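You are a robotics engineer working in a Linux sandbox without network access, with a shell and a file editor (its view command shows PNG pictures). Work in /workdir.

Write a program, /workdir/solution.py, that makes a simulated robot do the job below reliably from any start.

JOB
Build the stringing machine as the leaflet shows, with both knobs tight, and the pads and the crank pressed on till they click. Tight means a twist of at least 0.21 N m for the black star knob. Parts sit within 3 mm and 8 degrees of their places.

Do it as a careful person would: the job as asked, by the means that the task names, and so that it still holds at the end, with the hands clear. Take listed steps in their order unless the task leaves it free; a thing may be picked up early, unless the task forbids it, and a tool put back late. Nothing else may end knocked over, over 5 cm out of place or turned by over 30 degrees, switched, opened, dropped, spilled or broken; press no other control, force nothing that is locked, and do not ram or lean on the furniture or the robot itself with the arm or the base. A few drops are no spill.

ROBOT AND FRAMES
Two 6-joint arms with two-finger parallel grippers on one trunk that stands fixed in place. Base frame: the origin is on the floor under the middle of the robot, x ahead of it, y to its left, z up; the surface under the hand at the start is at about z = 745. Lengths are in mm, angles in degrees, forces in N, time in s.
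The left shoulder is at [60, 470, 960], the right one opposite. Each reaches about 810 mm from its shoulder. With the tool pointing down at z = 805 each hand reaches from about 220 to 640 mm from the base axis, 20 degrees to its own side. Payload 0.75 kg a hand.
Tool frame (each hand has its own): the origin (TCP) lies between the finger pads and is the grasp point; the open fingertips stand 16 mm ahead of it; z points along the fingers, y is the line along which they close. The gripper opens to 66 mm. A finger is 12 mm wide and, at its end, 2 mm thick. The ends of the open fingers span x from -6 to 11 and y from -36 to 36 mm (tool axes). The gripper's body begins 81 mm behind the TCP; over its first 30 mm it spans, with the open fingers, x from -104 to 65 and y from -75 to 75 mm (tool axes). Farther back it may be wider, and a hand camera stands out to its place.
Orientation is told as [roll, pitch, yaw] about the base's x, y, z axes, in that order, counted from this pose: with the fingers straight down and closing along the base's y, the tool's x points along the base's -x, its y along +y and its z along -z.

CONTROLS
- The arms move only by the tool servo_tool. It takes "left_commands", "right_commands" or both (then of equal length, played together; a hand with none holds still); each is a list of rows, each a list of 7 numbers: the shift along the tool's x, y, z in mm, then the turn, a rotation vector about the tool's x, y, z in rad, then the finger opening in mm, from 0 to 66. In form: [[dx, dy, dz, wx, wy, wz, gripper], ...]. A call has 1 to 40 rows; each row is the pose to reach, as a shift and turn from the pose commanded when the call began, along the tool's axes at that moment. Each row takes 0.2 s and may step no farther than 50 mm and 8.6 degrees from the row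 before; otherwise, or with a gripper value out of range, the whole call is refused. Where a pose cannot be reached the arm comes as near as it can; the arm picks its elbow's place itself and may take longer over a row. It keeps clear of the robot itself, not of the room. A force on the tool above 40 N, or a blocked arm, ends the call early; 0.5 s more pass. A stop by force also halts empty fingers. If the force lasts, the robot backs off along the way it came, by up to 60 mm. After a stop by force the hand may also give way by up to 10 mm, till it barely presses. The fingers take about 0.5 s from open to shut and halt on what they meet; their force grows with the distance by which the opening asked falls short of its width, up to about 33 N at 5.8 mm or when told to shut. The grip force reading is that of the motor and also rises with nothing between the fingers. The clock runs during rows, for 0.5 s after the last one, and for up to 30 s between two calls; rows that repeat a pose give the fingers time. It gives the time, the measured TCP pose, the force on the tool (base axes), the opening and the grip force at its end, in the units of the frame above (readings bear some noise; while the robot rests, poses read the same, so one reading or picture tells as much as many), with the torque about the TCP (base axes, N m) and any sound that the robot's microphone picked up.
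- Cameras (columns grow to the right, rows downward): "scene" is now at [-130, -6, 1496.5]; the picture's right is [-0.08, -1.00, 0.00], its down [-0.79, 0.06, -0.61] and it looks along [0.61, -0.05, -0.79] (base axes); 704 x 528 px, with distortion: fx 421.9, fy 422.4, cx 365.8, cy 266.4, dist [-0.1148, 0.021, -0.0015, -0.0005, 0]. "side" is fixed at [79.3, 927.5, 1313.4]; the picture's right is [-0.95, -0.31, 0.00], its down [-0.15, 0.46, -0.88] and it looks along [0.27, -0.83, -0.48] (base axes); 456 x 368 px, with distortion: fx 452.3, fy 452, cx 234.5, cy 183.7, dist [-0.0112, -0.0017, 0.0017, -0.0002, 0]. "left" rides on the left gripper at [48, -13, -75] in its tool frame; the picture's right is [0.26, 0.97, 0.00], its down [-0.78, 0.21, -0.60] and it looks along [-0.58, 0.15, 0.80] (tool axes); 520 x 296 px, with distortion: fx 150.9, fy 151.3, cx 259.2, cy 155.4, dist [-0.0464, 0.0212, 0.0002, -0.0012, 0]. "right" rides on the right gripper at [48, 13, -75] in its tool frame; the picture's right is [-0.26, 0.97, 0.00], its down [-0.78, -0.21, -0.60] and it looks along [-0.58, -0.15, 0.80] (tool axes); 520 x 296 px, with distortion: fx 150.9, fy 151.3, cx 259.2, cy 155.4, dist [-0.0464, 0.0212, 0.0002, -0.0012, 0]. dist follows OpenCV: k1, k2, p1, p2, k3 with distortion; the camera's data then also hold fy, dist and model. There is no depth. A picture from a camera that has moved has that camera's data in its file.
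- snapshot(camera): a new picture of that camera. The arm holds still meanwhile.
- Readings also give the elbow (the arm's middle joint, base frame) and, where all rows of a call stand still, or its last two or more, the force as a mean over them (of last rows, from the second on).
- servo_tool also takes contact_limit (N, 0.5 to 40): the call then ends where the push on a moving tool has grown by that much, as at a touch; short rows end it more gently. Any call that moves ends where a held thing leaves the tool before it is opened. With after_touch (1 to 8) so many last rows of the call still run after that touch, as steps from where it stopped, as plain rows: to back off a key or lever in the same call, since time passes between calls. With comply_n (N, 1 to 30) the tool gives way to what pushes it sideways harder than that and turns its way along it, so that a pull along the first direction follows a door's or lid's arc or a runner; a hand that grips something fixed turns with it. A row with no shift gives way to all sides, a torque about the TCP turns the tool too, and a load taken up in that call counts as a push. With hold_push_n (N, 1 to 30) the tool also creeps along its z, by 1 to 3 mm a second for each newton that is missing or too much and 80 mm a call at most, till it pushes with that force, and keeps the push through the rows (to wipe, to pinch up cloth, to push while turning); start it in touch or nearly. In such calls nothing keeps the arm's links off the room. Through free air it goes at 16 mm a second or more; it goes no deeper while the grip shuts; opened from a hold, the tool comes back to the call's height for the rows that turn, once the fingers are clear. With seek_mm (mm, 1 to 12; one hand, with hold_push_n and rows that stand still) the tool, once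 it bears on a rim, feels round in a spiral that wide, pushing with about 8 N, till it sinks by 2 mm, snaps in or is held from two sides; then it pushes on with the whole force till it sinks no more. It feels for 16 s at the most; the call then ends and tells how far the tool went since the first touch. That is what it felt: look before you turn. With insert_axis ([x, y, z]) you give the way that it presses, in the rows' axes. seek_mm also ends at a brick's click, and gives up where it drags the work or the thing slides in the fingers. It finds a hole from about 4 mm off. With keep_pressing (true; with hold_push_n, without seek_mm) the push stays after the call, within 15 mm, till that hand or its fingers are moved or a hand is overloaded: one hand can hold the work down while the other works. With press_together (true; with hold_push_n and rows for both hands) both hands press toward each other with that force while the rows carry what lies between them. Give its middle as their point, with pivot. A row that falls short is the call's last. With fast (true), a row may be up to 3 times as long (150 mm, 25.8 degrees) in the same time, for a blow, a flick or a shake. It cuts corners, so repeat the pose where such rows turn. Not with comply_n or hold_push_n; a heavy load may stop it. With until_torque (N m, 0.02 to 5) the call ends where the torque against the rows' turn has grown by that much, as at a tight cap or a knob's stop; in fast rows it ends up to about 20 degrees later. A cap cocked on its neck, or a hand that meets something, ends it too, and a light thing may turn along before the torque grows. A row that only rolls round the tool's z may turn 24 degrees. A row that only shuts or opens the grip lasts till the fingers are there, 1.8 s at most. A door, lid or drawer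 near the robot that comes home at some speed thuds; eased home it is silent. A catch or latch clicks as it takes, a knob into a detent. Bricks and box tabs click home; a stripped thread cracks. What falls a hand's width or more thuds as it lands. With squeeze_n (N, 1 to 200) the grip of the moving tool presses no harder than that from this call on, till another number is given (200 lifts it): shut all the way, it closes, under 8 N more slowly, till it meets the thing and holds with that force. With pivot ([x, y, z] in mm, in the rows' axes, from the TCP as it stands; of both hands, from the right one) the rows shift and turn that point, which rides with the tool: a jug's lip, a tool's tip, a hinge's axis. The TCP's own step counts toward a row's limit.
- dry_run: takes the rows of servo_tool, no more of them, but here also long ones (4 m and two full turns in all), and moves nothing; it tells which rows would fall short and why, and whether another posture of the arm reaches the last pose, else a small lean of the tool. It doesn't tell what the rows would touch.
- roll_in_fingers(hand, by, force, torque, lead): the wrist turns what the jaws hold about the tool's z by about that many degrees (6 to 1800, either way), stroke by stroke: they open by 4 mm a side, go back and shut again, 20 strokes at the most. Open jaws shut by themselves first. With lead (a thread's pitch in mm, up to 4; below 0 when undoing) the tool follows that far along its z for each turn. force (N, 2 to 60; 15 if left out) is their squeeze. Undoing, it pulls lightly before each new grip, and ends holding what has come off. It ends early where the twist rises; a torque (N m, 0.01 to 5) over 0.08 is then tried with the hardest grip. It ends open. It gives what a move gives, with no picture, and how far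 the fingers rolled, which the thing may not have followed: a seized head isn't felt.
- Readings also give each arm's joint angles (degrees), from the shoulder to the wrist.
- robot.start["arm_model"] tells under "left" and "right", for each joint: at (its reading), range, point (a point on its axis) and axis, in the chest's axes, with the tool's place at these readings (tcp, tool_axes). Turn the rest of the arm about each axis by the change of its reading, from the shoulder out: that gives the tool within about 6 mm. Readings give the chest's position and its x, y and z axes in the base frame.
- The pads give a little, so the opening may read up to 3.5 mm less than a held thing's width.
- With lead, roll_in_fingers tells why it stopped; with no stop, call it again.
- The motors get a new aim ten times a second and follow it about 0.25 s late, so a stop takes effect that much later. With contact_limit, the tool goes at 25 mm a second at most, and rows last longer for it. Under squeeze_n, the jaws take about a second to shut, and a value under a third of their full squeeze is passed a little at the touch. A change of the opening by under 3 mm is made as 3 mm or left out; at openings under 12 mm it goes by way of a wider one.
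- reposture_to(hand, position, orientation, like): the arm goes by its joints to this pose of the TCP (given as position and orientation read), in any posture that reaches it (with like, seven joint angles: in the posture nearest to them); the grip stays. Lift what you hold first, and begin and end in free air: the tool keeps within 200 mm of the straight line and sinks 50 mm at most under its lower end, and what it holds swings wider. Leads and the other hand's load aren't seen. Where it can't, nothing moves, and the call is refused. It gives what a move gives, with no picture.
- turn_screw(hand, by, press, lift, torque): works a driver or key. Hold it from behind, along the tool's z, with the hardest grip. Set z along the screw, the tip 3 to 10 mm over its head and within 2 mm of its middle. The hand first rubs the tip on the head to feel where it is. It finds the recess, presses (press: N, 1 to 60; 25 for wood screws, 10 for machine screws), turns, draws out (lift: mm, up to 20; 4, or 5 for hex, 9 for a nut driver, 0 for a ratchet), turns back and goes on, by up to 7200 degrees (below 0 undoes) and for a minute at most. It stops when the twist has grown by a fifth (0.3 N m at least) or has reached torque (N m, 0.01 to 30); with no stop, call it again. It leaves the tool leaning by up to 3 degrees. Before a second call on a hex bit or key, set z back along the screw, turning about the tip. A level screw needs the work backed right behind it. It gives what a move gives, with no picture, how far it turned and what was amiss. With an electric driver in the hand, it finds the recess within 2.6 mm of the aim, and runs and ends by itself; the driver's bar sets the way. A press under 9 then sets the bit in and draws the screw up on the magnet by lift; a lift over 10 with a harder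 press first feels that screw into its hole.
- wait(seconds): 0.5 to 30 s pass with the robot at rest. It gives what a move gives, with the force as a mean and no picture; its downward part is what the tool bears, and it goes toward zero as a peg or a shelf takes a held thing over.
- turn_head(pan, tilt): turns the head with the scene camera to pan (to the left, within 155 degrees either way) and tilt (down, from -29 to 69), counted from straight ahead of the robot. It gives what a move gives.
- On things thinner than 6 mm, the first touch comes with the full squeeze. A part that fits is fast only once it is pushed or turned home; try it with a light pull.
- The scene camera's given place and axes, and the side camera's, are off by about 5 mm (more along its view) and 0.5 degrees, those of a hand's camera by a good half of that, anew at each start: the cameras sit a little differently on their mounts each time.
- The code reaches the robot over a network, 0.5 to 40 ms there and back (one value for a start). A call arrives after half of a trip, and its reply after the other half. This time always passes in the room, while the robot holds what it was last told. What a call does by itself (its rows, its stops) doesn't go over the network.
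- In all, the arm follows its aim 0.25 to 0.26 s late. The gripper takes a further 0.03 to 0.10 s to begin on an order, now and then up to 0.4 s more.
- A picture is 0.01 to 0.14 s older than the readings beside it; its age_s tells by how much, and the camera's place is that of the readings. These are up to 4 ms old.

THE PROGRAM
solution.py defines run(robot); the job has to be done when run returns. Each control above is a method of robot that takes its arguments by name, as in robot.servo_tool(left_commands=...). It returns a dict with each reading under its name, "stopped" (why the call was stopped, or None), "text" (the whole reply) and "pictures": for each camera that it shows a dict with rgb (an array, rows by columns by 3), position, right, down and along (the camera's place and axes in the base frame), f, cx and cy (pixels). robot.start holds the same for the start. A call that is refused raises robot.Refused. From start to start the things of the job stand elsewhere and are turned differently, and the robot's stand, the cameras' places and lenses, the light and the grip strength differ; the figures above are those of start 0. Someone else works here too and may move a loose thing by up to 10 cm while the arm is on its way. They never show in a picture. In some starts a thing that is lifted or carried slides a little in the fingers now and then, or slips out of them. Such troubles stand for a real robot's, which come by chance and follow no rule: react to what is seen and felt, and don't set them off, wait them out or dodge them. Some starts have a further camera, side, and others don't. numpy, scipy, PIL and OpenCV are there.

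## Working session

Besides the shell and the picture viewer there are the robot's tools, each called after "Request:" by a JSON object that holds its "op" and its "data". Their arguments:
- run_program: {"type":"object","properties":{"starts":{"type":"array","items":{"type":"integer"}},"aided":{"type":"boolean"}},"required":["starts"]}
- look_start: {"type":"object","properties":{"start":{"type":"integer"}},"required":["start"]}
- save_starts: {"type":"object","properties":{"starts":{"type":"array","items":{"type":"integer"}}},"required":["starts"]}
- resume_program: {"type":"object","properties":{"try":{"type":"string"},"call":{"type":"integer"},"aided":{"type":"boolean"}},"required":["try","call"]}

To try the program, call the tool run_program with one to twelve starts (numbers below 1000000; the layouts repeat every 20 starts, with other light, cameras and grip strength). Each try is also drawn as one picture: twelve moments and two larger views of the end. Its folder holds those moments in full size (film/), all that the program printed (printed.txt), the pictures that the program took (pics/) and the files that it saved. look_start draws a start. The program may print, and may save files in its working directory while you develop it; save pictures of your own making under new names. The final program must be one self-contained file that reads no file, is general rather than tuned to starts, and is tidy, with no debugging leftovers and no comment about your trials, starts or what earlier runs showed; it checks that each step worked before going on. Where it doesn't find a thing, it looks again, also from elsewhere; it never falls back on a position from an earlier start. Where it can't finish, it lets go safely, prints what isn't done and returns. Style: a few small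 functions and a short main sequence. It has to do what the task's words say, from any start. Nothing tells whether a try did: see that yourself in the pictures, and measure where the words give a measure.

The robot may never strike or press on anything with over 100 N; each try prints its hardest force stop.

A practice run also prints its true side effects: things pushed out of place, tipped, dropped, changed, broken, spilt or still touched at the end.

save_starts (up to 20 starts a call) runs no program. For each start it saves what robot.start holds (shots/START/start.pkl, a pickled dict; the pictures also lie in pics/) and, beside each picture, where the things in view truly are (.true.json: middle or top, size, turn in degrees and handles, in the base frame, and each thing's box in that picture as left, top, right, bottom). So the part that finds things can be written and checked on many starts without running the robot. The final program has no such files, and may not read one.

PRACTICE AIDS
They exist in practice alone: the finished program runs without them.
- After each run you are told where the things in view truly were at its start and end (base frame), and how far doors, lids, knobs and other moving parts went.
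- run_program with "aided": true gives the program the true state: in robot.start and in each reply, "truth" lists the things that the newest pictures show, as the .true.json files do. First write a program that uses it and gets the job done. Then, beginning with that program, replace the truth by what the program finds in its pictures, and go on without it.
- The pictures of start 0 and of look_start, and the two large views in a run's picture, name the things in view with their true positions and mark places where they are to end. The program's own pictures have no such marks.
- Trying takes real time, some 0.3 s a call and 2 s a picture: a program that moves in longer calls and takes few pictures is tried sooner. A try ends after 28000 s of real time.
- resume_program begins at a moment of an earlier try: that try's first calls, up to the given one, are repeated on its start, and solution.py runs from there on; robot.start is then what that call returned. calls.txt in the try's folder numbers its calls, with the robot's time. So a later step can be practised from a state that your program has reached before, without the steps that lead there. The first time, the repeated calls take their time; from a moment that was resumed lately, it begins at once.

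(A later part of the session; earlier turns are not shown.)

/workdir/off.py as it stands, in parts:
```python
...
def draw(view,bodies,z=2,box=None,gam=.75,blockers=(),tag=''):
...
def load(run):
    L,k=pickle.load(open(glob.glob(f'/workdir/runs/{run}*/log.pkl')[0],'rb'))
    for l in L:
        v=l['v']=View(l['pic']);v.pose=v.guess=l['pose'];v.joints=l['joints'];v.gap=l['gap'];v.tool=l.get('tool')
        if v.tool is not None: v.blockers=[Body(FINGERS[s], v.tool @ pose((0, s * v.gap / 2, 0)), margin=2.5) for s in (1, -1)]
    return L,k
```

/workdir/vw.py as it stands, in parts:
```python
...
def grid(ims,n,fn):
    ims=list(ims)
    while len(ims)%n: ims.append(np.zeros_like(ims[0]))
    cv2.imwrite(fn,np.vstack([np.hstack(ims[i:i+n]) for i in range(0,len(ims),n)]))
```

```bash
cd /workdir; for f in xlib.py x3.py x4lib.py x5lib.py x6lib.py x7run.py off.py vw.py lib.py mk.sh; do echo "#### $f"; cat $f; done
```

```text
#### xlib.py

import pickle,time
np.set_printoptions(precision=2,suppress=True,linewidth=170)
LOG=[]
def keep(v,tag,hand=None,**k):
    LOG.append(dict(tag=tag,hand=hand,pic=dict(rgb=v.rgb,f=v.focal[0],fy=v.focal[1],cx=v.centre[0],cy=v.centre[1],dist=v.dist,position=v.told[:3,3],right=v.told[:3,0],down=v.told[:3,1],along=v.told[:3,2]),pose=v.pose,joints=getattr(v,'joints',None),gap=getattr(v,'gap',None),tool=getattr(v,'tool',None),**k))
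def dump(**k): pickle.dump((LOG,k),open('log.pkl','wb'))
def extra(r): return [l for l in r['text'].split('\n') if not l.startswith(('t:','left','right','chest','head','stops so far'))] or ''
class Spy:
    def __init__(s,r): s.r=r;s.start=r.start;s.Refused=r.Refused;s.truth={};s.last=None;s.take(r.start)
    def take(s,rep):
        s.last=rep.get('truth',s.last)
    def __getattr__(s,n):
        f=getattr(s.r,n)
        def g(**k):
            rep=f(**k);s.take(rep);return rep
        return g
#### x3.py

import pickle,time
np.set_printoptions(precision=2,suppress=True,linewidth=170)
LOG=[]
def keep(v,tag,hand=None,**k):
    LOG.append(dict(tag=tag,hand=hand,pic=dict(rgb=v.rgb,f=v.focal[0],fy=v.focal[1],cx=v.centre[0],cy=v.centre[1],dist=v.dist,position=v.told[:3,3],right=v.told[:3,0],down=v.told[:3,1],along=v.told[:3,2]),pose=v.pose,joints=getattr(v,'joints',None),gap=getattr(v,'gap',None),tool=getattr(v,'tool',None),**k))
def dump(**k): pickle.dump((LOG,k),open('log.pkl','wb'))
def extra(r): return [l for l in r['text'].split('\n') if not l.startswith(('t:','left','right','chest','head'))] or ''
class Spy:
    def __init__(s,r): s.r=r;s.start=r.start;s.Refused=r.Refused;s.truth={};s.last=None;s.take(r.start)
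    def take(s,rep):
        s.last=rep.get('truth',s.last)
    def __getattr__(s,n):
        f=getattr(s.r,n)
        def g(**k):
            rep=f(**k);s.take(rep);return rep
        return g
def run(robot):
    robot=Spy(robot);w=World(robot);t0=time.time()
    V=w.get_bearings()
    for v in V: keep(v,'cal','left' if v.joints is not None and any(v is x for x in V[:0]) else None)
    for l,v in zip(LOG,V): l['hand']='left' if np.linalg.norm(gap_between(w.arms[0].tool(v.joints),v.tool)[:3])<20 else 'right'
    print('cal %.0fs'%(time.time()-t0),len(V),'rest',np.sqrt(np.mean([gap_between(v.pose,v.guess)**2 for v in V],0))*[1,1,1,57,57,57],'agree',np.array([np.divide(*agreement([v],[w.base,*w.boards])) for v in V]).min())
    for a in w.arms: print(a.errors[:6]/DEG,a.errors[6:9],a.errors[9:12]/DEG,a.errors[12:15],a.errors[15:]/DEG)
    T={}
    for pan in (0,-20,20):
        v=w.scene(pan);keep(v,'scene',truth=robot.last)
        for t in (robot.last['things'] if isinstance(robot.last,dict) else robot.last): T[t['name'],tuple(t['centre'])]=t
    off=(w.arms[0].errors[6:9]+w.arms[1].errors[6:9])/2*[1,1,0]
    T=[t for t in T.values() if t['centre'][1]>-650]
    w.loose=[Body(Shape([np.array(list(itertools.product((-.5,.5),repeat=3)))*t['size']],spacing=8),flat(*(t['centre']+off),t['yaw']*DEG)) for t in T]
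    for a in w.arms:
        for t,b in zip(T,w.loose):
            if (t['centre'][1]>120)!=(a.side>0): continue
            E=[]
            for k in range(2):
                try: E.append(w.look_at(a,t['centre']+off,240 if 'bar' in t['name'] else 190 if 'fork' in t['name'] else 165,E,without=[b]));keep(E[-1],t['name'],a.name,truth=robot.last,target=t)
                except Setback as e: print(t['name'],e)
        w.park(a)
    dump(base=w.base.pose,boards=[b.pose for b in w.boards],errors=[a.errors for a in w.arms],T=T,off=off);print('all %.0fs'%(time.time()-t0))
#### x4lib.py
NAMES={'white bearing ring':'ring','turntable bar':'bar','yellow lock pin':'pin','black tower':'tower','support fork':'fork','toothed wheel':'wheel','green string drum':'drum','black star knob':'knob','red side pad':'pad','winding crank':'crank'}
def truth_of(robot): return robot.last['things'] if isinstance(robot.last,dict) else robot.last
def resting(part,loose=False):
    part.guess=part.pose;part.sure=sureness([6,6,3 if loose else .4],[6 if loose else .3]*2+[8])
def seed(w,robot):
    T={}
    for pan in (0,-20,20):
        w.scene(pan)
        for t in truth_of(robot): T[t['name'],tuple(t['centre'])]=t
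    w.off=(w.arms[0].errors[6:9]+w.arms[1].errors[6:9])/2*[1,1,0];out=[]
    for t in T.values():
        if t['name'] in NAMES:
            k=KINDS[NAMES[t['name']]];R=spin(Z*t['yaw']*DEG);mid=(k.shape.corners.min(0)+k.shape.corners.max(0))/2
            if t['tilt']>45: R=R@spin(X*90*DEG)
            out.append(Part(k,pose(t['centre']+w.off-R@mid,R)))
    return out
def save_state(w,fn): pickle.dump(dict(base=w.base.pose,boards=[b.pose for b in w.boards],errors=[a.errors for a in w.arms],offs=[a.picture_offset for a in w.arms],loose=[(p.kind.name,p.pose) for p in w.loose],built=[(p.kind.name,p.pose) for p in w.built],fur=[b.pose for b in w.furniture],off=w.off),open(fn,'wb'))
def load_state(robot,fn):
    d=pickle.load(open(fn,'rb'));robot.start=dict(robot.start);robot.start['pictures']={h:{'position':[0,0,0]} for h in ('left','right')};w=World(robot)
    w.base=Body(BASE,d['base']);w.boards=[Body(BOARDS[s],p) for s,p in zip((1,-1),d['boards'])];w.furniture=[Body(s,p) for s,p in zip((PLATE,LEAFLET),d['fur'])];w.off=d['off']
    for a,e,o in zip(w.arms,d['errors'],d['offs']): a.errors=e;a.picture_offset=o
    w.loose=[Part(KINDS[n],p) for n,p in d['loose']];w.built=[Part(KINDS[n],p) for n,p in d['built']];return w
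def rep(tag,a,goal=None):
    r=a.reply;T=a.tool();g='' if goal is None else gap_between(T,goal)*[1,1,1,57.3,57.3,57.3]
    print(' ',tag,'t%.0f'%r['t'],g,'F',a.reading('contact_force'),'M',a.reading('ft_torque'),'gap',a.gap,extra(r))
def pick(w,part,goals,entry):
    a=w.arms[0 if part.pose[1,3]>w.base.pose[1,3] else 1];spot=carry(part.pose,part.shape.middle);big=part.shape.radius>60
    V=[]
    for k in range(2): V.append(w.look_at(a,spot,230 if big else 165,V,without=[part]));keep(V[-1],'look '+part.kind.name,a.name)
    p0=part.pose;T=[]
    for dx,dy in itertools.product((-8,0,8),repeat=2):
        part.pose=shifted(p0,[dx,dy,0]);resting(part);fit(V,[part],[],(6,4,2.5,1.5),still=True);T.append((agreement(V,[part])[0],part.pose))
    part.pose=max(T,key=lambda t:t[0])[1]
    src=Station(w,part,part.pose@part.kind.likes,60,True);dst=Station(w,part,goals,entry+30,False);t=time.time();cost,legs=best_chain(src,dst,[])
    _,_,ia,g=legs[0];ix=src.choice(ia,g);a=w.arms[ia];tool=src.tools[ix[1:]];width=part.kind.widths[g];part.pose=src.poses[ix[1]];resting(part)
    print(part.kind.name,a.name,'cost %.1f lean %.0f open %.0f agree %.2f %.1fs'%(cost,np.degrees(np.arccos(-tool[2,2])),src.openings[ix],np.divide(*agreement(V,[part])),time.time()-t),part.pose[:3,3]-w.off)
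    a.opening=src.openings[ix];w.travel(a,a.joints_to(shifted(tool,Z*60)));v=a.look();keep(v,'hover',a.name);p0=part.pose
    ts=[t for t in truth_of(w.robot) if NAMES.get(t['name'])==part.kind.name];t=min(ts,key=lambda t:np.linalg.norm(t['centre']+w.off-spot))
    if np.linalg.norm((t['centre']+w.off-carry(part.pose,part.shape.middle))[:2])>17:
        print('MOVED',t['centre']);R=spin(Z*t['yaw']*DEG);part.pose=pose(t['centre']+w.off-R@part.shape.middle,R);return pick(w,part,goals,entry)
    fit([v]+V*(a is w.arms[0 if part.pose[1,3]>w.base.pose[1,3] else 1]),[part],[],(2.5,1.5),still=True);tool=part.pose@part.kind.grips[g]
    top=carry(part.pose,part.shape.corners)[:,2].max();up=np.clip(top-tool[2,3]+22,10,30)
    a.slide_to(shifted(tool,Z*up));m=a.settle(shifted(tool,Z*up),1.3);a.slide_to(tool,.25);rep('down %.1f'%m,a,tool)
    a.fingers_to(0);rep('shut',a,tool)
    off=gap_between(inverse(a.tool())@part.pose,inverse(part.kind.grips[g]));a.in_hand=nudged(inverse(part.kind.grips[g]),off*[1,0,1,0,1,0]);a.held=part;a.load=10*(part.kind.name=='bar')
    a.slide_to(shifted(tool,Z*50));rep('lift',a,shifted(tool,Z*50))
    return a,dst.poses[dst.choice(ia,g)[1]],width
def sight(w,a,goal):
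    part=a.held;v=a.look();keep(v,'held '+part.kind.name,a.name);part.pose=v.tool@a.in_hand
    v.sure=sureness(.7,.15);fit([v],[w.base,*w.boards,*w.built],[Body(part.shape,part.pose,margin=3)],(2.5,1.5));tool=v.pose@inverse(a.mount())
    R=np.kron(np.eye(2),tool[:3,:3]);part.pose=part.guess=tool@a.in_hand;part.sure=R@sureness([2,.8,2],[.7,3,.7])@R.T
    fit([v],[part],[],(4,2.5,1.5),still=True);new=inverse(tool)@part.pose
    print('  in hand moved',gap_between(new,a.in_hand)*[1,1,1,57.3,57.3,57.3],'agree %.2f'%np.divide(*agreement([v],[part])),'view',gap_between(tool,v.tool)*[1,1,1,57.3,57.3,57.3]);LOG[-1]['held']=part.pose;LOG[-1]['pose']=v.pose
    a.in_hand=new;part.sure=None
    return v.tool@inverse(tool)@goal@inverse(new)
def above(w,a,goal,entry):
    w.travel(a,a.joints_to(shifted(goal@inverse(a.in_hand),Z*(entry+28))));tool=sight(w,a,goal)
    a.slide_to(shifted(tool,Z*(entry+12)));m=a.settle(shifted(tool,Z*(entry+6)),.9);rep('settled %.1f'%m,a,tool);return tool
def seek(a,force,mm=4,rows=3):
    return a.send([a.aim]*rows,hold_push_n=force,seek_mm=mm,insert_axis=(a.tool()[:3,:3].T@-Z).tolist())
def release(w,a,goal,width,entry):
    part=a.held;a.fingers_to(min(66,width+9));a.held=None;a.load=0;rep('open',a);a.slide_to(shifted(a.tool(),Z*(entry+35)));a.opening=66;a.jump_to(a.joints)
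    w.loose.remove(part);w.built.append(part);part.pose=goal;check(w,a,part,goal)
def check(w,a,part,goal):
    V=[]
    for k in range(2):
        V.append(w.look_at(a,carry(goal,part.shape.middle*[1,1,1.5]),230 if part.shape.radius>60 else 165,V,without=[part]));v=V[-1];v.sure=sureness(.7,.15);fit([v],w.things([part])[:3]+w.built[:-1],[part],(2.5,1.5));keep(v,'after '+part.kind.name,a.name)
    part.guess=part.pose=goal;part.sure=sureness([1,1,4],[2,2,4]);fit(V,[part],w.things([part]),(5,3,2,1.5),still=True);part.sure=None
    print('  ended',gap_between(part.pose,goal)*[1,1,1,57.3,57.3,57.3],'agree %.2f'%np.divide(*agreement(V,[part],w.things([part]))),[(t['name'][-6:],t['centre'],t['tilt']) for t in truth_of(w.robot) if NAMES.get(t['name'])==part.kind.name])
def nearest(w,name,goal): return min((p for p in w.loose if p.kind.name==name),key=lambda p:np.linalg.norm(p.pose[:3,3]-goal[:3,3]))
def slip_on(w,name,goal,entry):
    part=nearest(w,name,goal);a,goal,width=pick(w,part,goal@part.kind.likes,entry);tool=above(w,a,goal,entry)
    a.slide_to(shifted(tool,Z*(entry-9)),.15);rep('probe',a,tool)
    if gap_between(a.tool(),tool)[2]>entry-4:
        seek(a,6);rep('seek',a,tool)
    if gap_between(a.tool(),tool)[2]>2 :
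        a.slide_to(shifted(a.tool(),-Z*(gap_between(a.tool(),tool)[2]+2)),.2);rep('seat',a,tool)
    release(w,a,goal,width,entry);return part
#### x5lib.py
def resume(robot,fn,built):
    robot=Spy(robot);w=load_state(robot,fn);B=w.base.pose
    for a in w.arms:
        if a.gap<60:
            a.opening=min(66,a.gap+14) if a.gap>1 else 0;a.fingers_to(a.opening);a.slide_to(shifted(a.tool(),Z*60))
        a.opening=66;a.jump_to(a.joints)
    w.built=[];w.P={}
    def add(key,name,parent,rel,sure):
        p=nearest(w,name,parent.pose@rel);w.loose.remove(p);p.parent=parent;p.guess=rel;p.pose=parent.pose@rel;p.sure=sure;w.built.append(p);w.P[key]=p;return p
    snug=sureness([.5,.5,.3],[.5,.5,3])
    add('ring','ring',w.base,flat(0,0,DECK),None);bar=add('bar','bar',w.base,flat(0,0,DECK+12),sureness([.5,.5,.3],[.7,.7,1.5]));add('pin','pin',w.base,flat(60,0,DECK+3.7),None)
    for x in (-150,150): add('tower%d'%x,'tower',bar,flat(x,0,14),snug)
    if 'forks' in built:
        for x in (-150,150): add('fork%d'%x,'fork',bar,flat(x,0,59,np.pi*(x>0)),snug)
    if 'knobs' in built:
        for x in (-150,150): add('knob%d'%x,'knob',bar,flat(x,0,68.2),None)
    return robot,w
def tr(robot,*names): return [(t['name'][-3:],[int(c) for c in t['centre']],int(t['yaw']),t['tilt']) for t in truth_of(robot) if NAMES.get(t['name']) in names and t['centre'][2]>780]
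def rel(p): return gap_between(inverse(p.parent.pose)@p.pose,p.guess)*[1,1,1,57.3,57.3,57.3]
def measure(w,v,held=None):
    v.sure=sureness(.7,.15);fit([v],[w.base,*w.boards,*w.built],[Body(held.shape,held.pose,margin=3)] if held else [],(4,2.5,1.5))
#### x6lib.py
def poke(world,arm,spot,keep_off=()):
    """tool pose for shut fingertips on the spot"""
    ch=[]
    for out,aside,roll in itertools.product(range(-8,66,8),(-30,-15,0,15,30),range(-150,151,30)):
        axes=hand_axes(arm,spot,out,aside,roll);tips=np.array([[1,2,16],[1,-2,16],[10.5,2,16],[10.5,-2,16]])@axes.T
        low=tips[tips[:,2]<tips[:,2].min()+1].mean(0);tool=pose(spot-low,axes)
        j=in_reach(arm,tool)
        if j is not None and in_reach(arm,shifted(tool,Z*50)) is not None:
            lean=np.arccos(-axes[2,2])/DEG
            ch.append((max(0,1-leeway(j)/20)**2*8+max(0,55-j[2]/DEG)/8+abs(j[5])/3+(lean/25)**2,tool))
    best=(np.inf,None)
    for cost,tool in sorted(ch,key=lambda c:c[0]):
        if cost>=best[0]: break
        housing,*fingers=hand_at(shifted(tool,Z*8),0)
        wide=world.room([housing],within=25)
        if wide>12 and world.room(fingers,within=6)>4:
            apart=clearance([housing,*fingers],keep_off,60)
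            if apart>20:
                cost+=(25-wide)**2/40+(60-apart)**2/200
                if cost<best[0]: best=cost,tool
    print('  poke cost %.1f lean %.0f'%(best[0],np.degrees(np.arccos(-best[1][2,2]))))
    return best[1]
def hold_down(w,worker,tool):
    a=w.arms[worker.side>0];B=w.base.pose;spot=carry(B,[60,0,DECK+45.7] if worker.side>0 else [-24,0,DECK+26])
    t=poke(w,a,spot,[b for up in (0,50,100) for b in hand_at(shifted(tool,Z*up),66)]);a.opening=0
    w.helper=worker;w.travel(a,a.joints_to(shifted(t,Z*50)));a.slide_to(shifted(t,Z*12));a.settle(shifted(t,Z*6),1.5);a.slide_to(shifted(t,-Z*2),.2);rep('touch',a,t)
    a.bear_down(20);rep('hold',a,t);w.helper=a;w.other_hand=hand_at(a.tool(),0);w.ht=t
def let_up(w):
    a=w.helper;a.note(w.arms[a.side>0].reply);rep('helper',a,w.ht);a.slide_to(shifted(a.tool(),Z*45));w.helper=None;w.other_hand=[];w.park(a)
def sight(w,a,parent,place):
    part=a.held;v=a.look();keep(v,'held '+part.kind.name,a.name);part.pose=v.tool@a.in_hand;v.blockers+=w.other_hand
    measure(w,v,part);tool=v.pose@inverse(a.mount())
    R=np.kron(np.eye(2),tool[:3,:3]);part.pose=part.guess=tool@a.in_hand;part.sure=R@sureness([2,.8,2],[.7,3,.7])@R.T
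    fit([v],[part],[],(4,2.5,1.5),still=True);new=inverse(tool)@part.pose
    print('  in hand moved',gap_between(new,a.in_hand)*[1,1,1,57.3,57.3,57.3],'agree %.2f'%np.divide(*agreement([v],[part])),'view',gap_between(tool,v.tool)*[1,1,1,57.3,57.3,57.3],'bar',rel(w.P['bar']));LOG[-1]['held']=part.pose;LOG[-1]['pose']=v.pose;LOG[-1]['built']=[(p.kind.name,p.pose) for p in w.built]
    a.in_hand=new;part.sure=None
    return v.tool@inverse(tool)@parent.pose@place@inverse(new)
def bring(w,name,parent,place,entry,hold=True):
    goal=parent.pose@place;part=nearest(w,name,goal);a,g,width=pick(w,part,goal@part.kind.likes,entry);place=inverse(parent.pose)@g
    tool=g@inverse(a.in_hand)
    if hold: a.slide_to(shifted(a.tool(),Z*60));hold_down(w,a,tool)
    w.travel(a,a.joints_to(shifted(tool,Z*(entry+28))));tool=sight(w,a,parent,place)
    a.slide_to(shifted(tool,Z*(entry+12)));m=a.settle(shifted(tool,Z*(entry+6)),.9);rep('settled %.1f'%m,a,tool);return part,a,tool,width
def lower(a,tool,entries):
    for e in entries:
        if gap_between(a.tool(),tool)[2]<e-3: continue
        a.slide_to(shifted(tool,Z*(e-7)),.15);rep('probe',a,tool)
        if gap_between(a.tool(),tool)[2]>e-3: a.seek(6);rep('seek',a,tool)
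def let_go(w,a,part,parent,place,width,entry,key):
    a.fingers_to(min(66,width+9));a.held=None;a.load=0;rep('open',a);a.slide_to(shifted(a.tool(),Z*(entry+35)));a.opening=66;a.jump_to(a.joints)
    w.loose.remove(part);w.built.append(part);w.P[key]=part;part.parent=parent;part.guess=place;part.pose=parent.pose@place
    if w.helper: let_up(w)
    part.sure=sureness([1,1,4],[2,2,4]);V=[]
    for k in range(2): V.append(w.look_at(a,carry(part.pose,part.shape.middle),165,V,without=[part]));keep(V[-1],'after '+part.kind.name,a.name);V[-1].sure=sureness(.7,.15)
    fit(V,[w.base,*w.boards,*w.built],[],(5,3,2,1.5));part.sure=sureness([.5,.5,.3],[.5,.5,3])
    print('  ended',rel(part),'bar',rel(w.P['bar']),'agree %.2f'%np.divide(*agreement(V,[part],w.things([part]))),tr(w.robot,part.kind.name,'pin'))
#### x7run.py
def press(a,tool,entry):
    a.slide_to(shifted(tool,Z*(entry-7)),.15);rep('probe',a,tool)
    if gap_between(a.tool(),tool)[2]>entry-3: a.seek(6);rep('seek',a,tool)
    a.slide_to(shifted(tool,Z*0),.15);rep('seat',a,tool)
    for f in range(8):
        a.bear_down(3.5);rep('press',a,tool);c=a.clicked();a.look();print('   ',[t for t in tr(a.robot,a.held.kind.name,'bar','pin') if t[1][2]>790])
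        if c or a.reply['stopped']: break
def run(robot):
    robot,w=resume(robot,'/workdir/runs/011_start0/s0.pkl',('forks',));B=w.base.pose;bar=w.P['bar'];bar.sure=sureness([.5,.5,.05],[.05,.05,1.5])
    for p in w.built[3:]: p.sure=sureness([.5,.5,.05],[.05,.05,3])
    p=nearest(w,'knob',flat(400,-300,760));w.loose.remove(p);w.built.append(p);p.parent=bar;p.guess=flat(150,0,68.2);p.pose=bar.pose@p.guess
    try:
        for key,y in (('fork150',-70),):
            place=flat(42,y,9.2);part,a,tool,width=bring(w,'pad',w.P[key],place,13);press(a,tool,13);let_go(w,a,part,w.P[key],place,width,13,key+'p')
        for n,z,e in (('wheel',46,(54,43.5)),('drum',56.2,(44,33))):
            place=flat(236.5,0,DECK+z);part,a,tool,width=bring(w,n,w.base,place,e[0],False);lower(a,tool,e);a.slide_to(shifted(tool,-Z),.2);rep('seat',a,tool);let_go(w,a,part,w.base,place,width,e[0],n)
        place=flat(236.5,0,DECK+90);part,a,tool,width=bring(w,'crank',w.base,place,10,False);press(a,tool,10);let_go(w,a,part,w.base,place,width,10,'crank')
    finally: dump(base=B)
#### off.py
from lib import *
from vw import *
def draw(view,bodies,z=2,box=None,gam=.75,blockers=(),tag=''):
    im=(255*(view.rgb[:,:,::-1]/255.)**gam).astype(np.uint8)
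    x0,y0,x1,y1=box or (0,0,im.shape[1],im.shape[0])
    im=cv2.resize(im[y0:y1,x0:x1],None,fx=z,fy=z,interpolation=cv2.INTER_CUBIC)
    if bodies:
      E=Edges(view,bodies,blockers)
      if len(E.at):
        E.search(1.5);tr=E.misfit(E.points(),1.2)[1]
        for k,u in enumerate(E.at):
            c=(0,255,0) if tr[k]>.15 else (255,0,255)
            x,y=np.round((u-[x0,y0]+.5)*z-.5).astype(int)
            if 0<=x<im.shape[1] and 0<=y<im.shape[0]: im[y:y+1+(z>2),x:x+1+(z>2)]=c
    cv2.putText(im,tag,(4,14),0,.5,(255,255,0))
    return im
def around(v,pt,r=60):
    h,w=v.rgb.shape[:2];u=v.pixels(np.array([pt]))[0].astype(int);x=np.clip(u[0]-r,0,w-2*r);y=np.clip(u[1]-r,0,h-2*r);return (x,y,x+2*r,y+2*r)
class FakeArm(Arm):
    def __init__(s,name,errors=None):
        s.name=name;s.side=1 if name=='left' else -1;s.errors=np.zeros(18) if errors is None else errors;s.guess=np.zeros(18);s.sure=np.diag(ERROR_SPREADS**-2);s.gap=66
def load(run):
    L,k=pickle.load(open(glob.glob(f'/workdir/runs/{run}*/log.pkl')[0],'rb'))
    for l in L:
        v=l['v']=View(l['pic']);v.pose=v.guess=l['pose'];v.joints=l['joints'];v.gap=l['gap'];v.tool=l.get('tool')
        if v.tool is not None: v.blockers=[Body(FINGERS[s], v.tool @ pose((0, s * v.gap / 2, 0)), margin=2.5) for s in (1, -1)]
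    return L,k
#### vw.py
import cv2,pickle,numpy as np
def tile(im,box,z,tag='',gam=0.75):
    x0,y0,x1,y1=box
    im=im[y0:y1,x0:x1,::-1].astype(float)
    im=(255*(im/255)**gam).astype(np.uint8)
    im=cv2.resize(im,None,fx=z,fy=z,interpolation=cv2.INTER_CUBIC);cv2.putText(im,tag,(5,16),0,.5,(0,255,0),1);return im
def grid(ims,n,fn):
    ims=list(ims)
    while len(ims)%n: ims.append(np.zeros_like(ims[0]))
    cv2.imwrite(fn,np.vstack([np.hstack(ims[i:i+n]) for i in range(0,len(ims),n)]))
#### lib.py
import glob,os
for _f in sorted(glob.glob('/workdir/src/*.py')): exec(compile(open(_f).read(),_f,'exec'))
import pickle,time
np.set_printoptions(precision=2,suppress=True,linewidth=170)
#### mk.sh
#!/bin/bash
# mk.sh extra.py : solution.py = src/*.py + extra
cat src/*.py > solution.py; [ -n "$1" ] && cat "$1" >> solution.py; python3 -c "import ast;ast.parse(open('solution.py').read())"
```

```bash
cd /workdir; ls runs; ls runs/008_start20 runs/008_start20/pics | head -30; python3 -c "
from off import *
L,k=load('008')
print([(l['tag'],l['hand']) for l in L])
print(k['T'][:3])
ims=[draw(l['v'],[],z=1) for l in L if l['tag']=='scene']
grid(ims,2,'v/a.png')
ims=[draw(l['v'],[],z=1,tag=l['tag']) for l in L if l['tag'] not in('scene','cal')]
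grid(ims[:24],4,'v/b.png')
"; cat shots/0/pics/000_scene.true.json | head -50
```

```text
002_start7
003_start0
004_start0
005_start1
006_start2
006_start23
007_start0
008_start20
009_start0
010_start0
011_start0
012_start0
013_start0
014_start0
015_start0
016_start0
017_start0
018_start0
019_start0
020_start0
021_start0
runs/008_start20:
calls.txt
film
film.png
log.pkl
pics
printed.txt
solution.py

runs/008_start20/pics:
000_left.json
000_left.png
000_right.json
000_right.png
000_scene.json
000_scene.png
000_side.json
000_side.png
005_scene.json
005_scene.png
007_left.json
007_left.png
010_left.json
010_left.png
014_left.json
014_left.png
019_left.json
019_left.png
023_left.json
023_left.png
[('cal', 'left'), ('cal', 'left'), ('cal', 'left'), ('cal', 'left'), ('cal', 'left'), ('cal', 'left'), ('cal', 'left'), ('cal', 'left'), ('cal', 'left'), ('cal', 'left'), ('cal', 'left'), ('cal', 'right'), ('cal', 'right'), ('cal', 'right'), ('cal', 'right'), ('cal', 'right'), ('cal', 'right'), ('cal', 'right'), ('cal', 'right'), ('cal', 'right'), ('cal', 'right'), ('cal', 'right'), ('scene', None), ('scene', None), ('scene', None), ('white bearing ring', 'left'), ('white bearing ring', 'left'), ('yellow lock pin', 'left'), ('yellow lock pin', 'left'), ('black tower', 'left'), ('black tower', 'left'), ('support fork', 'left'), ('support fork', 'left'), ('black star knob', 'left'), ('black star knob', 'left'), ('red side pad', 'left'), ('red side pad', 'left'), ('red side pad', 'left'), ('red side pad', 'left'), ('turntable bar', 'right'), ('turntable bar', 'right'), ('black tower', 'right'), ('black tower', 'right'), ('support fork', 'right'), ('support fork', 'right'), ('toothed wheel', 'right'), ('toothed wheel', 'right'), ('green string drum', 'right'), ('green string drum', 'right'),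 ('black star knob', 'right'), ('black star knob', 'right'), ('red side pad', 'right'), ('red side pad', 'right'), ('red side pad', 'right'), ('red side pad', 'right'), ('winding crank', 'right'), ('winding crank', 'right')]
[{'name': 'white bearing ring', 'centre': [398.0, 371.0, 760.0], 'size': [54.0, 54.0, 12.0], 'yaw': -71.0, 'tilt': 0, 'foot_top_z': [754.0, 766.0]}, {'name': 'turntable bar', 'centre': [269.0, -31.0, 786.0], 'size': [340.0, 48.0, 82.0], 'yaw': 95.0, 'tilt': 0, 'foot_top_z': [745.0, 827.0]}, {'name': 'yellow lock pin', 'centre': [268.0, 383.0, 775.0], 'size': [20.0, 20.0, 42.0], 'yaw': 95.0, 'tilt': 0, 'foot_top_z': [754.0, 796.0]}]
{"time_s": 0.0, "things": [{"name": "white bearing ring", "centre": [398.0, 371.0, 760.0], "size": [54.0, 54.0, 12.0], "yaw": -71.0, "tilt": 0, "foot_top_z": [754.0, 766.0], "box": [168, 282, 194, 306]}, {"name": "turntable bar", "centre": [269.0, -31.0, 786.0], "size": [340.0, 48.0, 82.0], "yaw": 95.0, "tilt": 0, "foot_top_z": [745.0, 827.0], "box": [284, 306, 456, 362]}, {"name": "yellow lock pin", "centre": [268.0, 383.0, 775.0], "size": [20.0, 20.0, 42.0], "yaw": 95.0, "tilt": 0, "foot_top_z": [754.0, 796.0], "box": [152, 336, 166, 351]}, {"name": "black tower", "centre": [405.0, 284.0, 776.0], "size": [40.0, 40.0, 45.0], "yaw": 18.0, "tilt": 0, "foot_top_z": [754.0, 799.0], "box": [205, 269, 231, 300]}, {"name": "support fork", "centre": [558.0, 400.0, 765.0], "size": [90.0, 162.0, 22.0], "yaw": 74.0, "tilt": 0, "foot_top_z": [754.0, 776.0], "box": [151, 212, 202, 265]}, {"name": "black tower", "centre": [396.0, -413.0, 776.0], "size": [40.0, 40.0, 45.0], "yaw": 90.0, "tilt": 0, "foot_top_z": [754.0, 799.0], "box": [524, 254, 552, 281]}, {"name": "support fork", "centre": [564.0, -386.0, 765.0], "size": [90.0, 162.0,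 22.0], "yaw": -140.0, "tilt": 0, "foot_top_z": [754.0, 776.0], "box": [485, 206, 535, 246]}, {"name": "toothed wheel", "centre": [276.0, -266.0, 759.0], "size": [56.0, 56.0, 10.0], "yaw": 161.0, "tilt": 0, "foot_top_z": [754.0, 764.0], "box": [470, 312, 499, 338]}, {"name": "green string drum", "centre": [386.0, -274.0, 771.0], "size": [44.0, 44.0, 34.0], "yaw": 90.0, "tilt": 0, "foot_top_z": [754.0, 788.0], "box": [466, 264, 489, 290]}, {"name": "black star knob", "centre": [230.0, 297.0, 759.0], "size": [32.0, 28.0, 22.0], "yaw": 100.0, "tilt": 90, "foot_top_z": [745.0, 773.0], "box": [194, 356, 211, 372]}, {"name": "red side pad", "centre": [303.0, 334.0, 764.0], "size": [18.0, 18.0, 20.0], "yaw": 141.0, "tilt": 0, "foot_top_z": [754.0, 774.0], "box": [183, 325, 195, 338]}, {"name": "red side pad", "centre": [357.0, 455.0, 764.0], "size": [18.0, 18.0, 20.0], "yaw": 106.0, "tilt": 0, "foot_top_z": [754.0, 774.0], "box": [133, 305, 144, 317]}, {"name": "black star knob", "centre": [391.0, -345.0, 765.0], "size": [32.0, 28.0, 22.0], "yaw": 90.0, "tilt": 0, "foot_top_z": [754.0, 776.0], "box": [500, 266, 516, 281]}, {"name": "red side pad", "centre": [383.0, -464.0, 755.0], "size": [18.0, 18.0, 20.0], "yaw": -12.0, "tilt": 0, "foot_top_z": [745.0, 765.0], "box": [553, 272, 564, 283]}, {"name": "red side pad", "centre": [264.0, -373.0, 764.0], "size": [18.0, 18.0, 20.0], "yaw": -9.0, "tilt": 0, "foot_top_z": [754.0, 774.0], "box": [531, 319, 543, 331]}, {"name": "winding crank", "centre": [324.0, -379.0, 774.0], "size": [71.0, 22.0, 40.0], "yaw": -90.0, "tilt": 0, "foot_top_z": [754.0, 794.0], "box": [513, 288, 551, 308]}]}
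```

View /workdir/v/a.png

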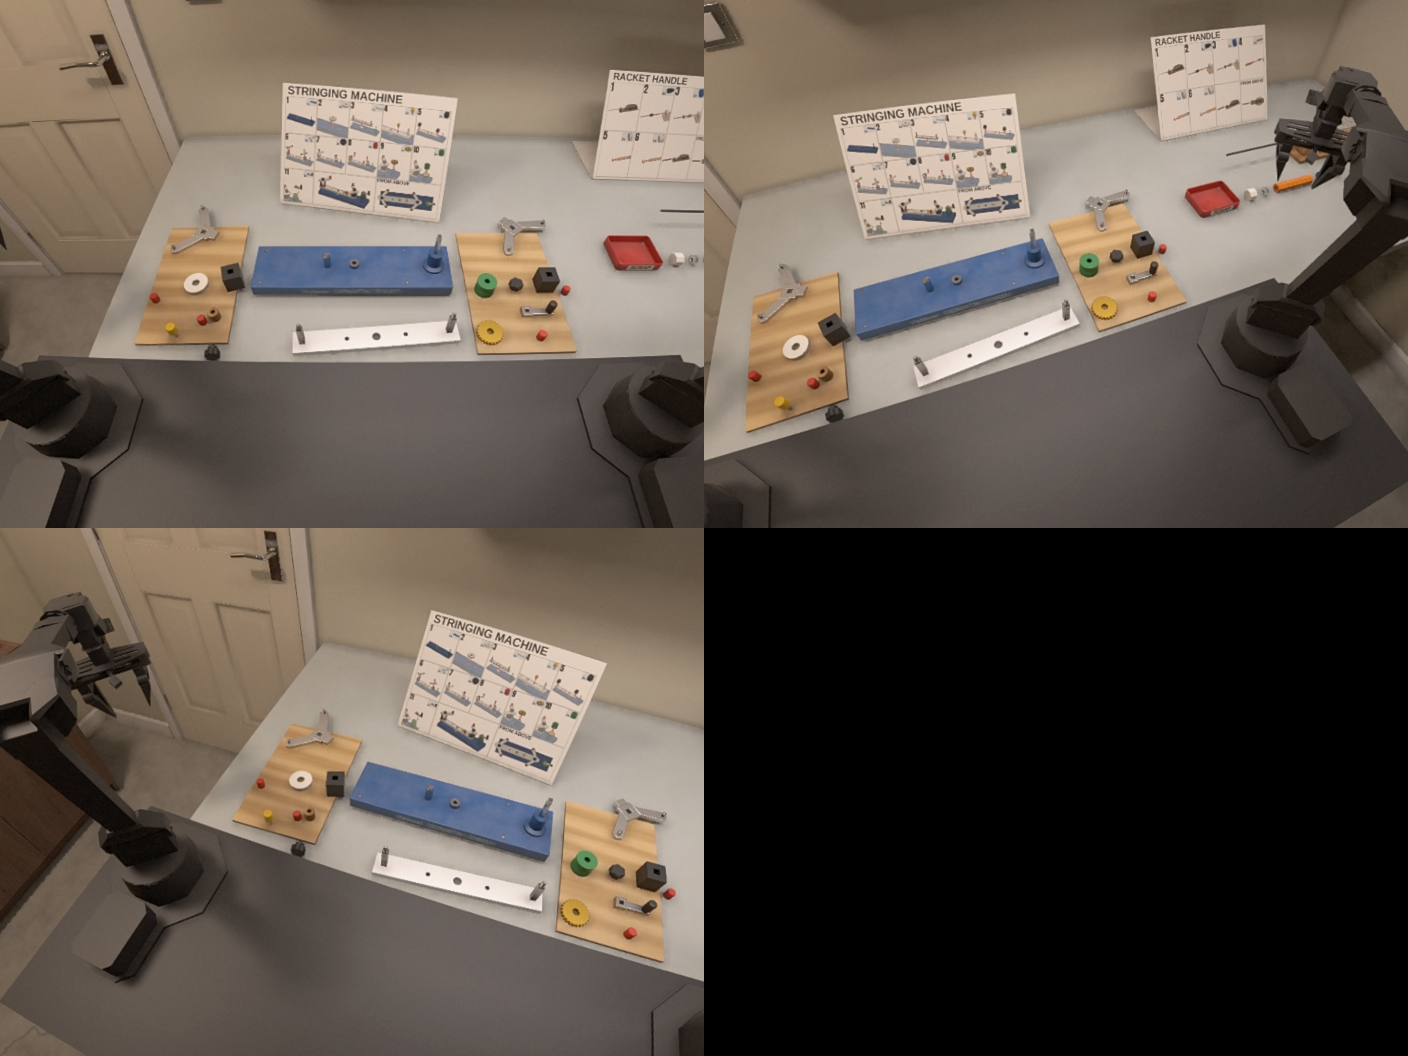

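View /workdir/v/b.png

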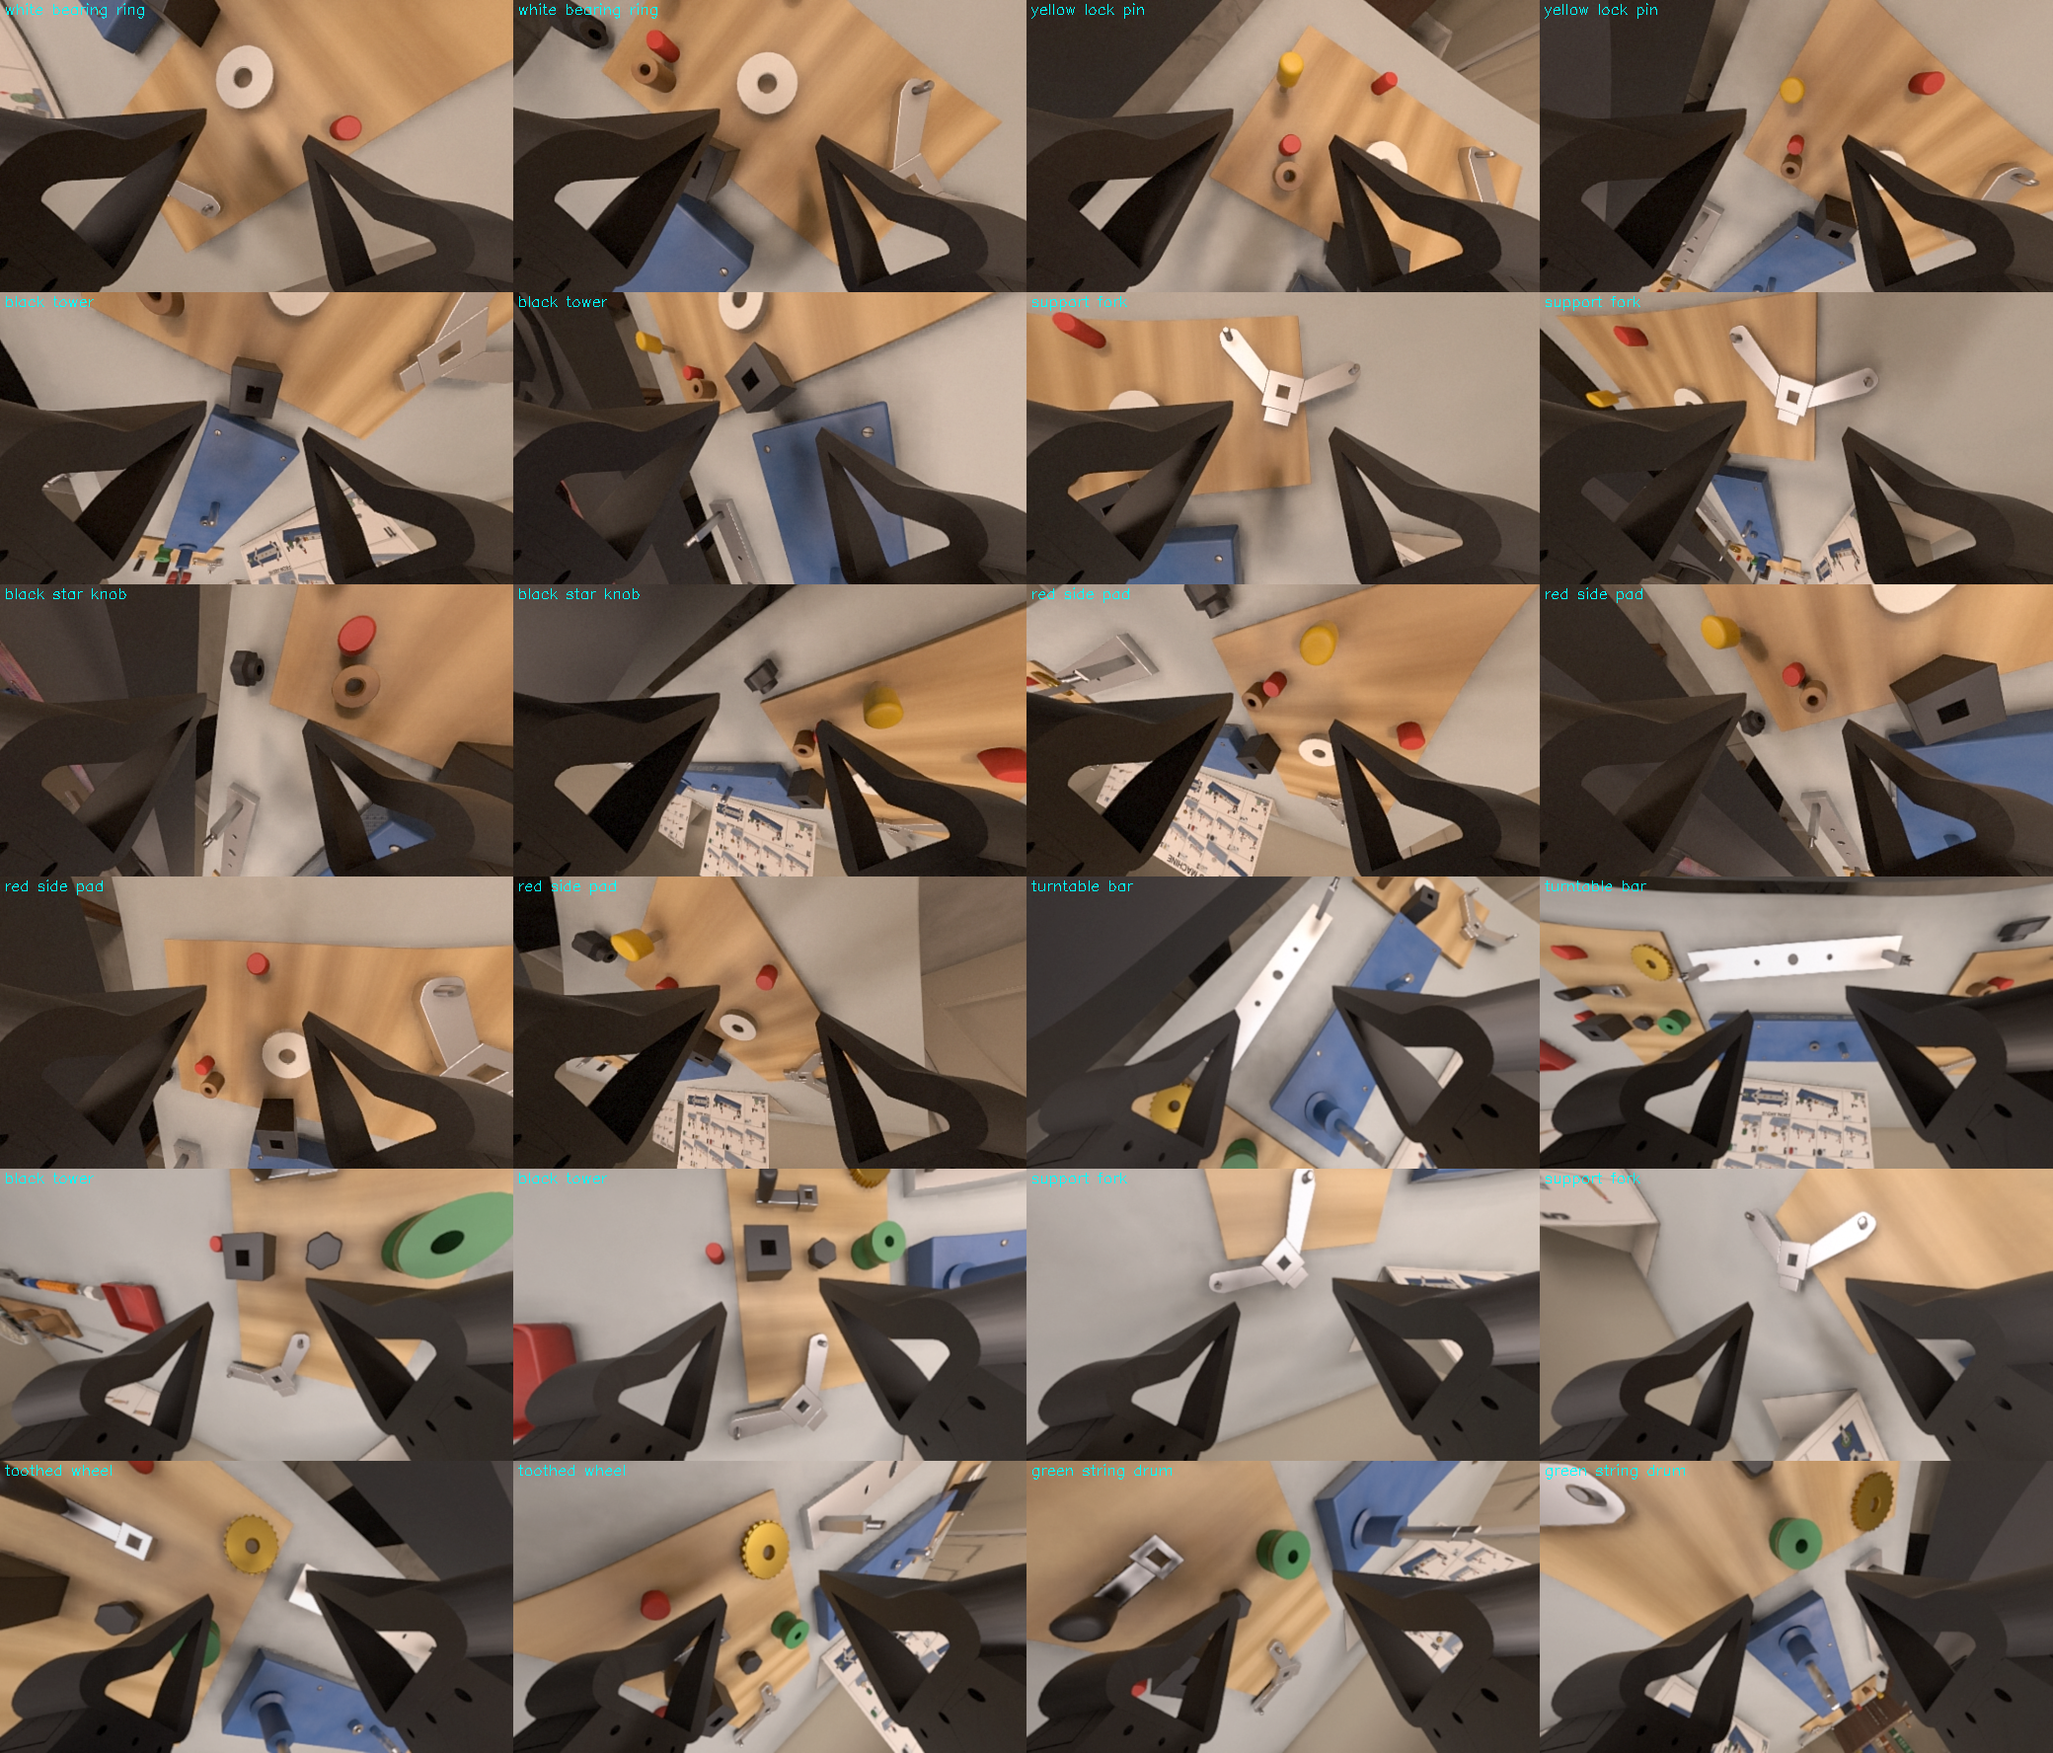

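```bash
cd /workdir; cat runs/008_start20/printed.txt; python3 -c "
from off import *
L,k=load('008')
ims=[draw(l['v'],[],z=1,tag=l['tag']) for l in L if l['tag'] in('cal',)]
grid([cv2.resize(i,None,fx=.6,fy=.6,interpolation=cv2.INTER_AREA) for i in ims],5,'v/b.png')
import json
for s in range(20):
    T=[]
    for f in glob.glob(f'shots/{s}/pics/*.true.json'):
        for t in json.load(open(f))['things']: T.append((t['name'],tuple(t['centre']),t['tilt']))
    T=sorted(set(t for t in T if t[1][1]>-680))
    P=np.array([t[1] for t in T]);b=[t[1] for t in T if 'bar' in t[0]]
    print(s,len(T),'x',P[:,0].min(),P[:,0].max(),'y',P[:,1].min(),P[:,1].max(),'bar',b,[(t[0][-5:],t[2]) for t in T if t[2]>0])
"
```

```text
cal 66s 22 rest [0.14 0.21 0.15 0.05 0.06 0.05] agree 0.11752160310545283
[ 0.69  1.05 -1.45  4.1   1.19  4.06] [ 5.28 26.08 16.02] [ 0.85  0.48 -0.03] [-1.8  -2.53 -6.75] [ 0.26  0.61 -0.02]
[-0.08 -0.29 -0.1   1.02 -2.06 -3.14] [-7.67  9.57 -0.34] [-0.11  0.14 -0.  ] [ 1.07 -0.36 -0.59] [ 0.08 -0.43 -0.06]
all 143s
0 16 x 230.0 564.0 y -464.0 455.0 bar [(269.0, -31.0, 786.0)] [(' knob', 90)]
1 16 x 271.0 638.0 y -507.0 438.0 bar [(339.0, 0.0, 786.0)] [('tower', 18), ('e pad', 90), (' fork', 5), (' ring', 15)]
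2 16 x 285.0 601.0 y -514.0 444.0 bar [(311.0, -78.0, 786.0)] [('tower', 12), ('e pad', 90), ('crank', 91)]
3 16 x 280.0 610.0 y -413.0 476.0 bar [(320.0, 58.0, 786.0)] [('crank', 90)]
4 16 x 370.0 683.0 y -590.0 318.0 bar [(442.0, -166.0, 786.0)] [(' ring', 14), ('crank', 90)]
5 16 x 238.0 567.0 y -590.0 343.0 bar [(279.0, -162.0, 786.0)] [('tower', 19), ('crank', 90)]
6 16 x 252.0 587.0 y -484.0 442.0 bar [(289.0, 34.0, 786.0)] [('e pad', 90), ('e pad', 90), (' ring', 18), ('crank', 100)]
7 16 x 249.0 588.0 y -426.0 490.0 bar [(330.0, -8.0, 786.0)] [('tower', 12), ('e pad', 90), ('e pad', 90), ('crank', 90)]
8 16 x 206.0 609.0 y -429.0 466.0 bar [(268.0, -10.0, 786.0)] [('e pad', 90), (' fork', 6), ('crank', 90)]
9 16 x 287.0 613.0 y -466.0 464.0 bar [(345.0, 8.0, 786.0)] [('k pin', 92)]
10 16 x 236.0 574.0 y -544.0 379.0 bar [(256.0, -141.0, 786.0)] [('e pad', 90), (' fork', 6), (' ring', 18), ('crank', 90)]
11 16 x 310.0 673.0 y -428.0 443.0 bar [(381.0, 66.0, 786.0)] [(' knob', 6), ('e pad', 90)]
12 16 x 288.0 648.0 y -566.0 395.0 bar [(314.0, -144.0, 786.0)] [('tower', 16), (' fork', 7), ('crank', 90)]
13 16 x 207.0 560.0 y -561.0 381.0 bar [(239.0, -32.0, 786.0)] [('tower', 14), ('e pad', 54), (' ring', 17)]
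14 16 x 279.0 626.0 y -616.0 330.0 bar [(338.0, -109.0, 786.0)] [(' fork', 5), ('crank', 90)]
15 16 x 275.0 652.0 y -373.0 520.0 bar [(330.0, 30.0, 786.0)] [('e pad', 90), ('e pad', 90), ('e pad', 90), (' fork', 5), ('crank', 90)]
16 16 x 238.0 557.0 y -564.0 404.0 bar [(246.0, -67.0, 786.0)] [('e pad', 90), ('e pad', 90), ('crank', 90)]
17 16 x 261.0 646.0 y -525.0 447.0 bar [(327.0, -81.0, 786.0)] [('tower', 17), ('e pad', 90), ('e pad', 90), ('e pad', 90), (' fork', 6), (' fork', 8)]
18 16 x 273.0 661.0 y -502.0 390.0 bar [(347.0, -5.0, 786.0)] [('tower', 13), (' fork', 8)]
19 16 x 219.0 552.0 y -566.0 358.0 bar [(247.0, -133.0, 786.0)] [('e pad', 90), ('crank', 90)]
```

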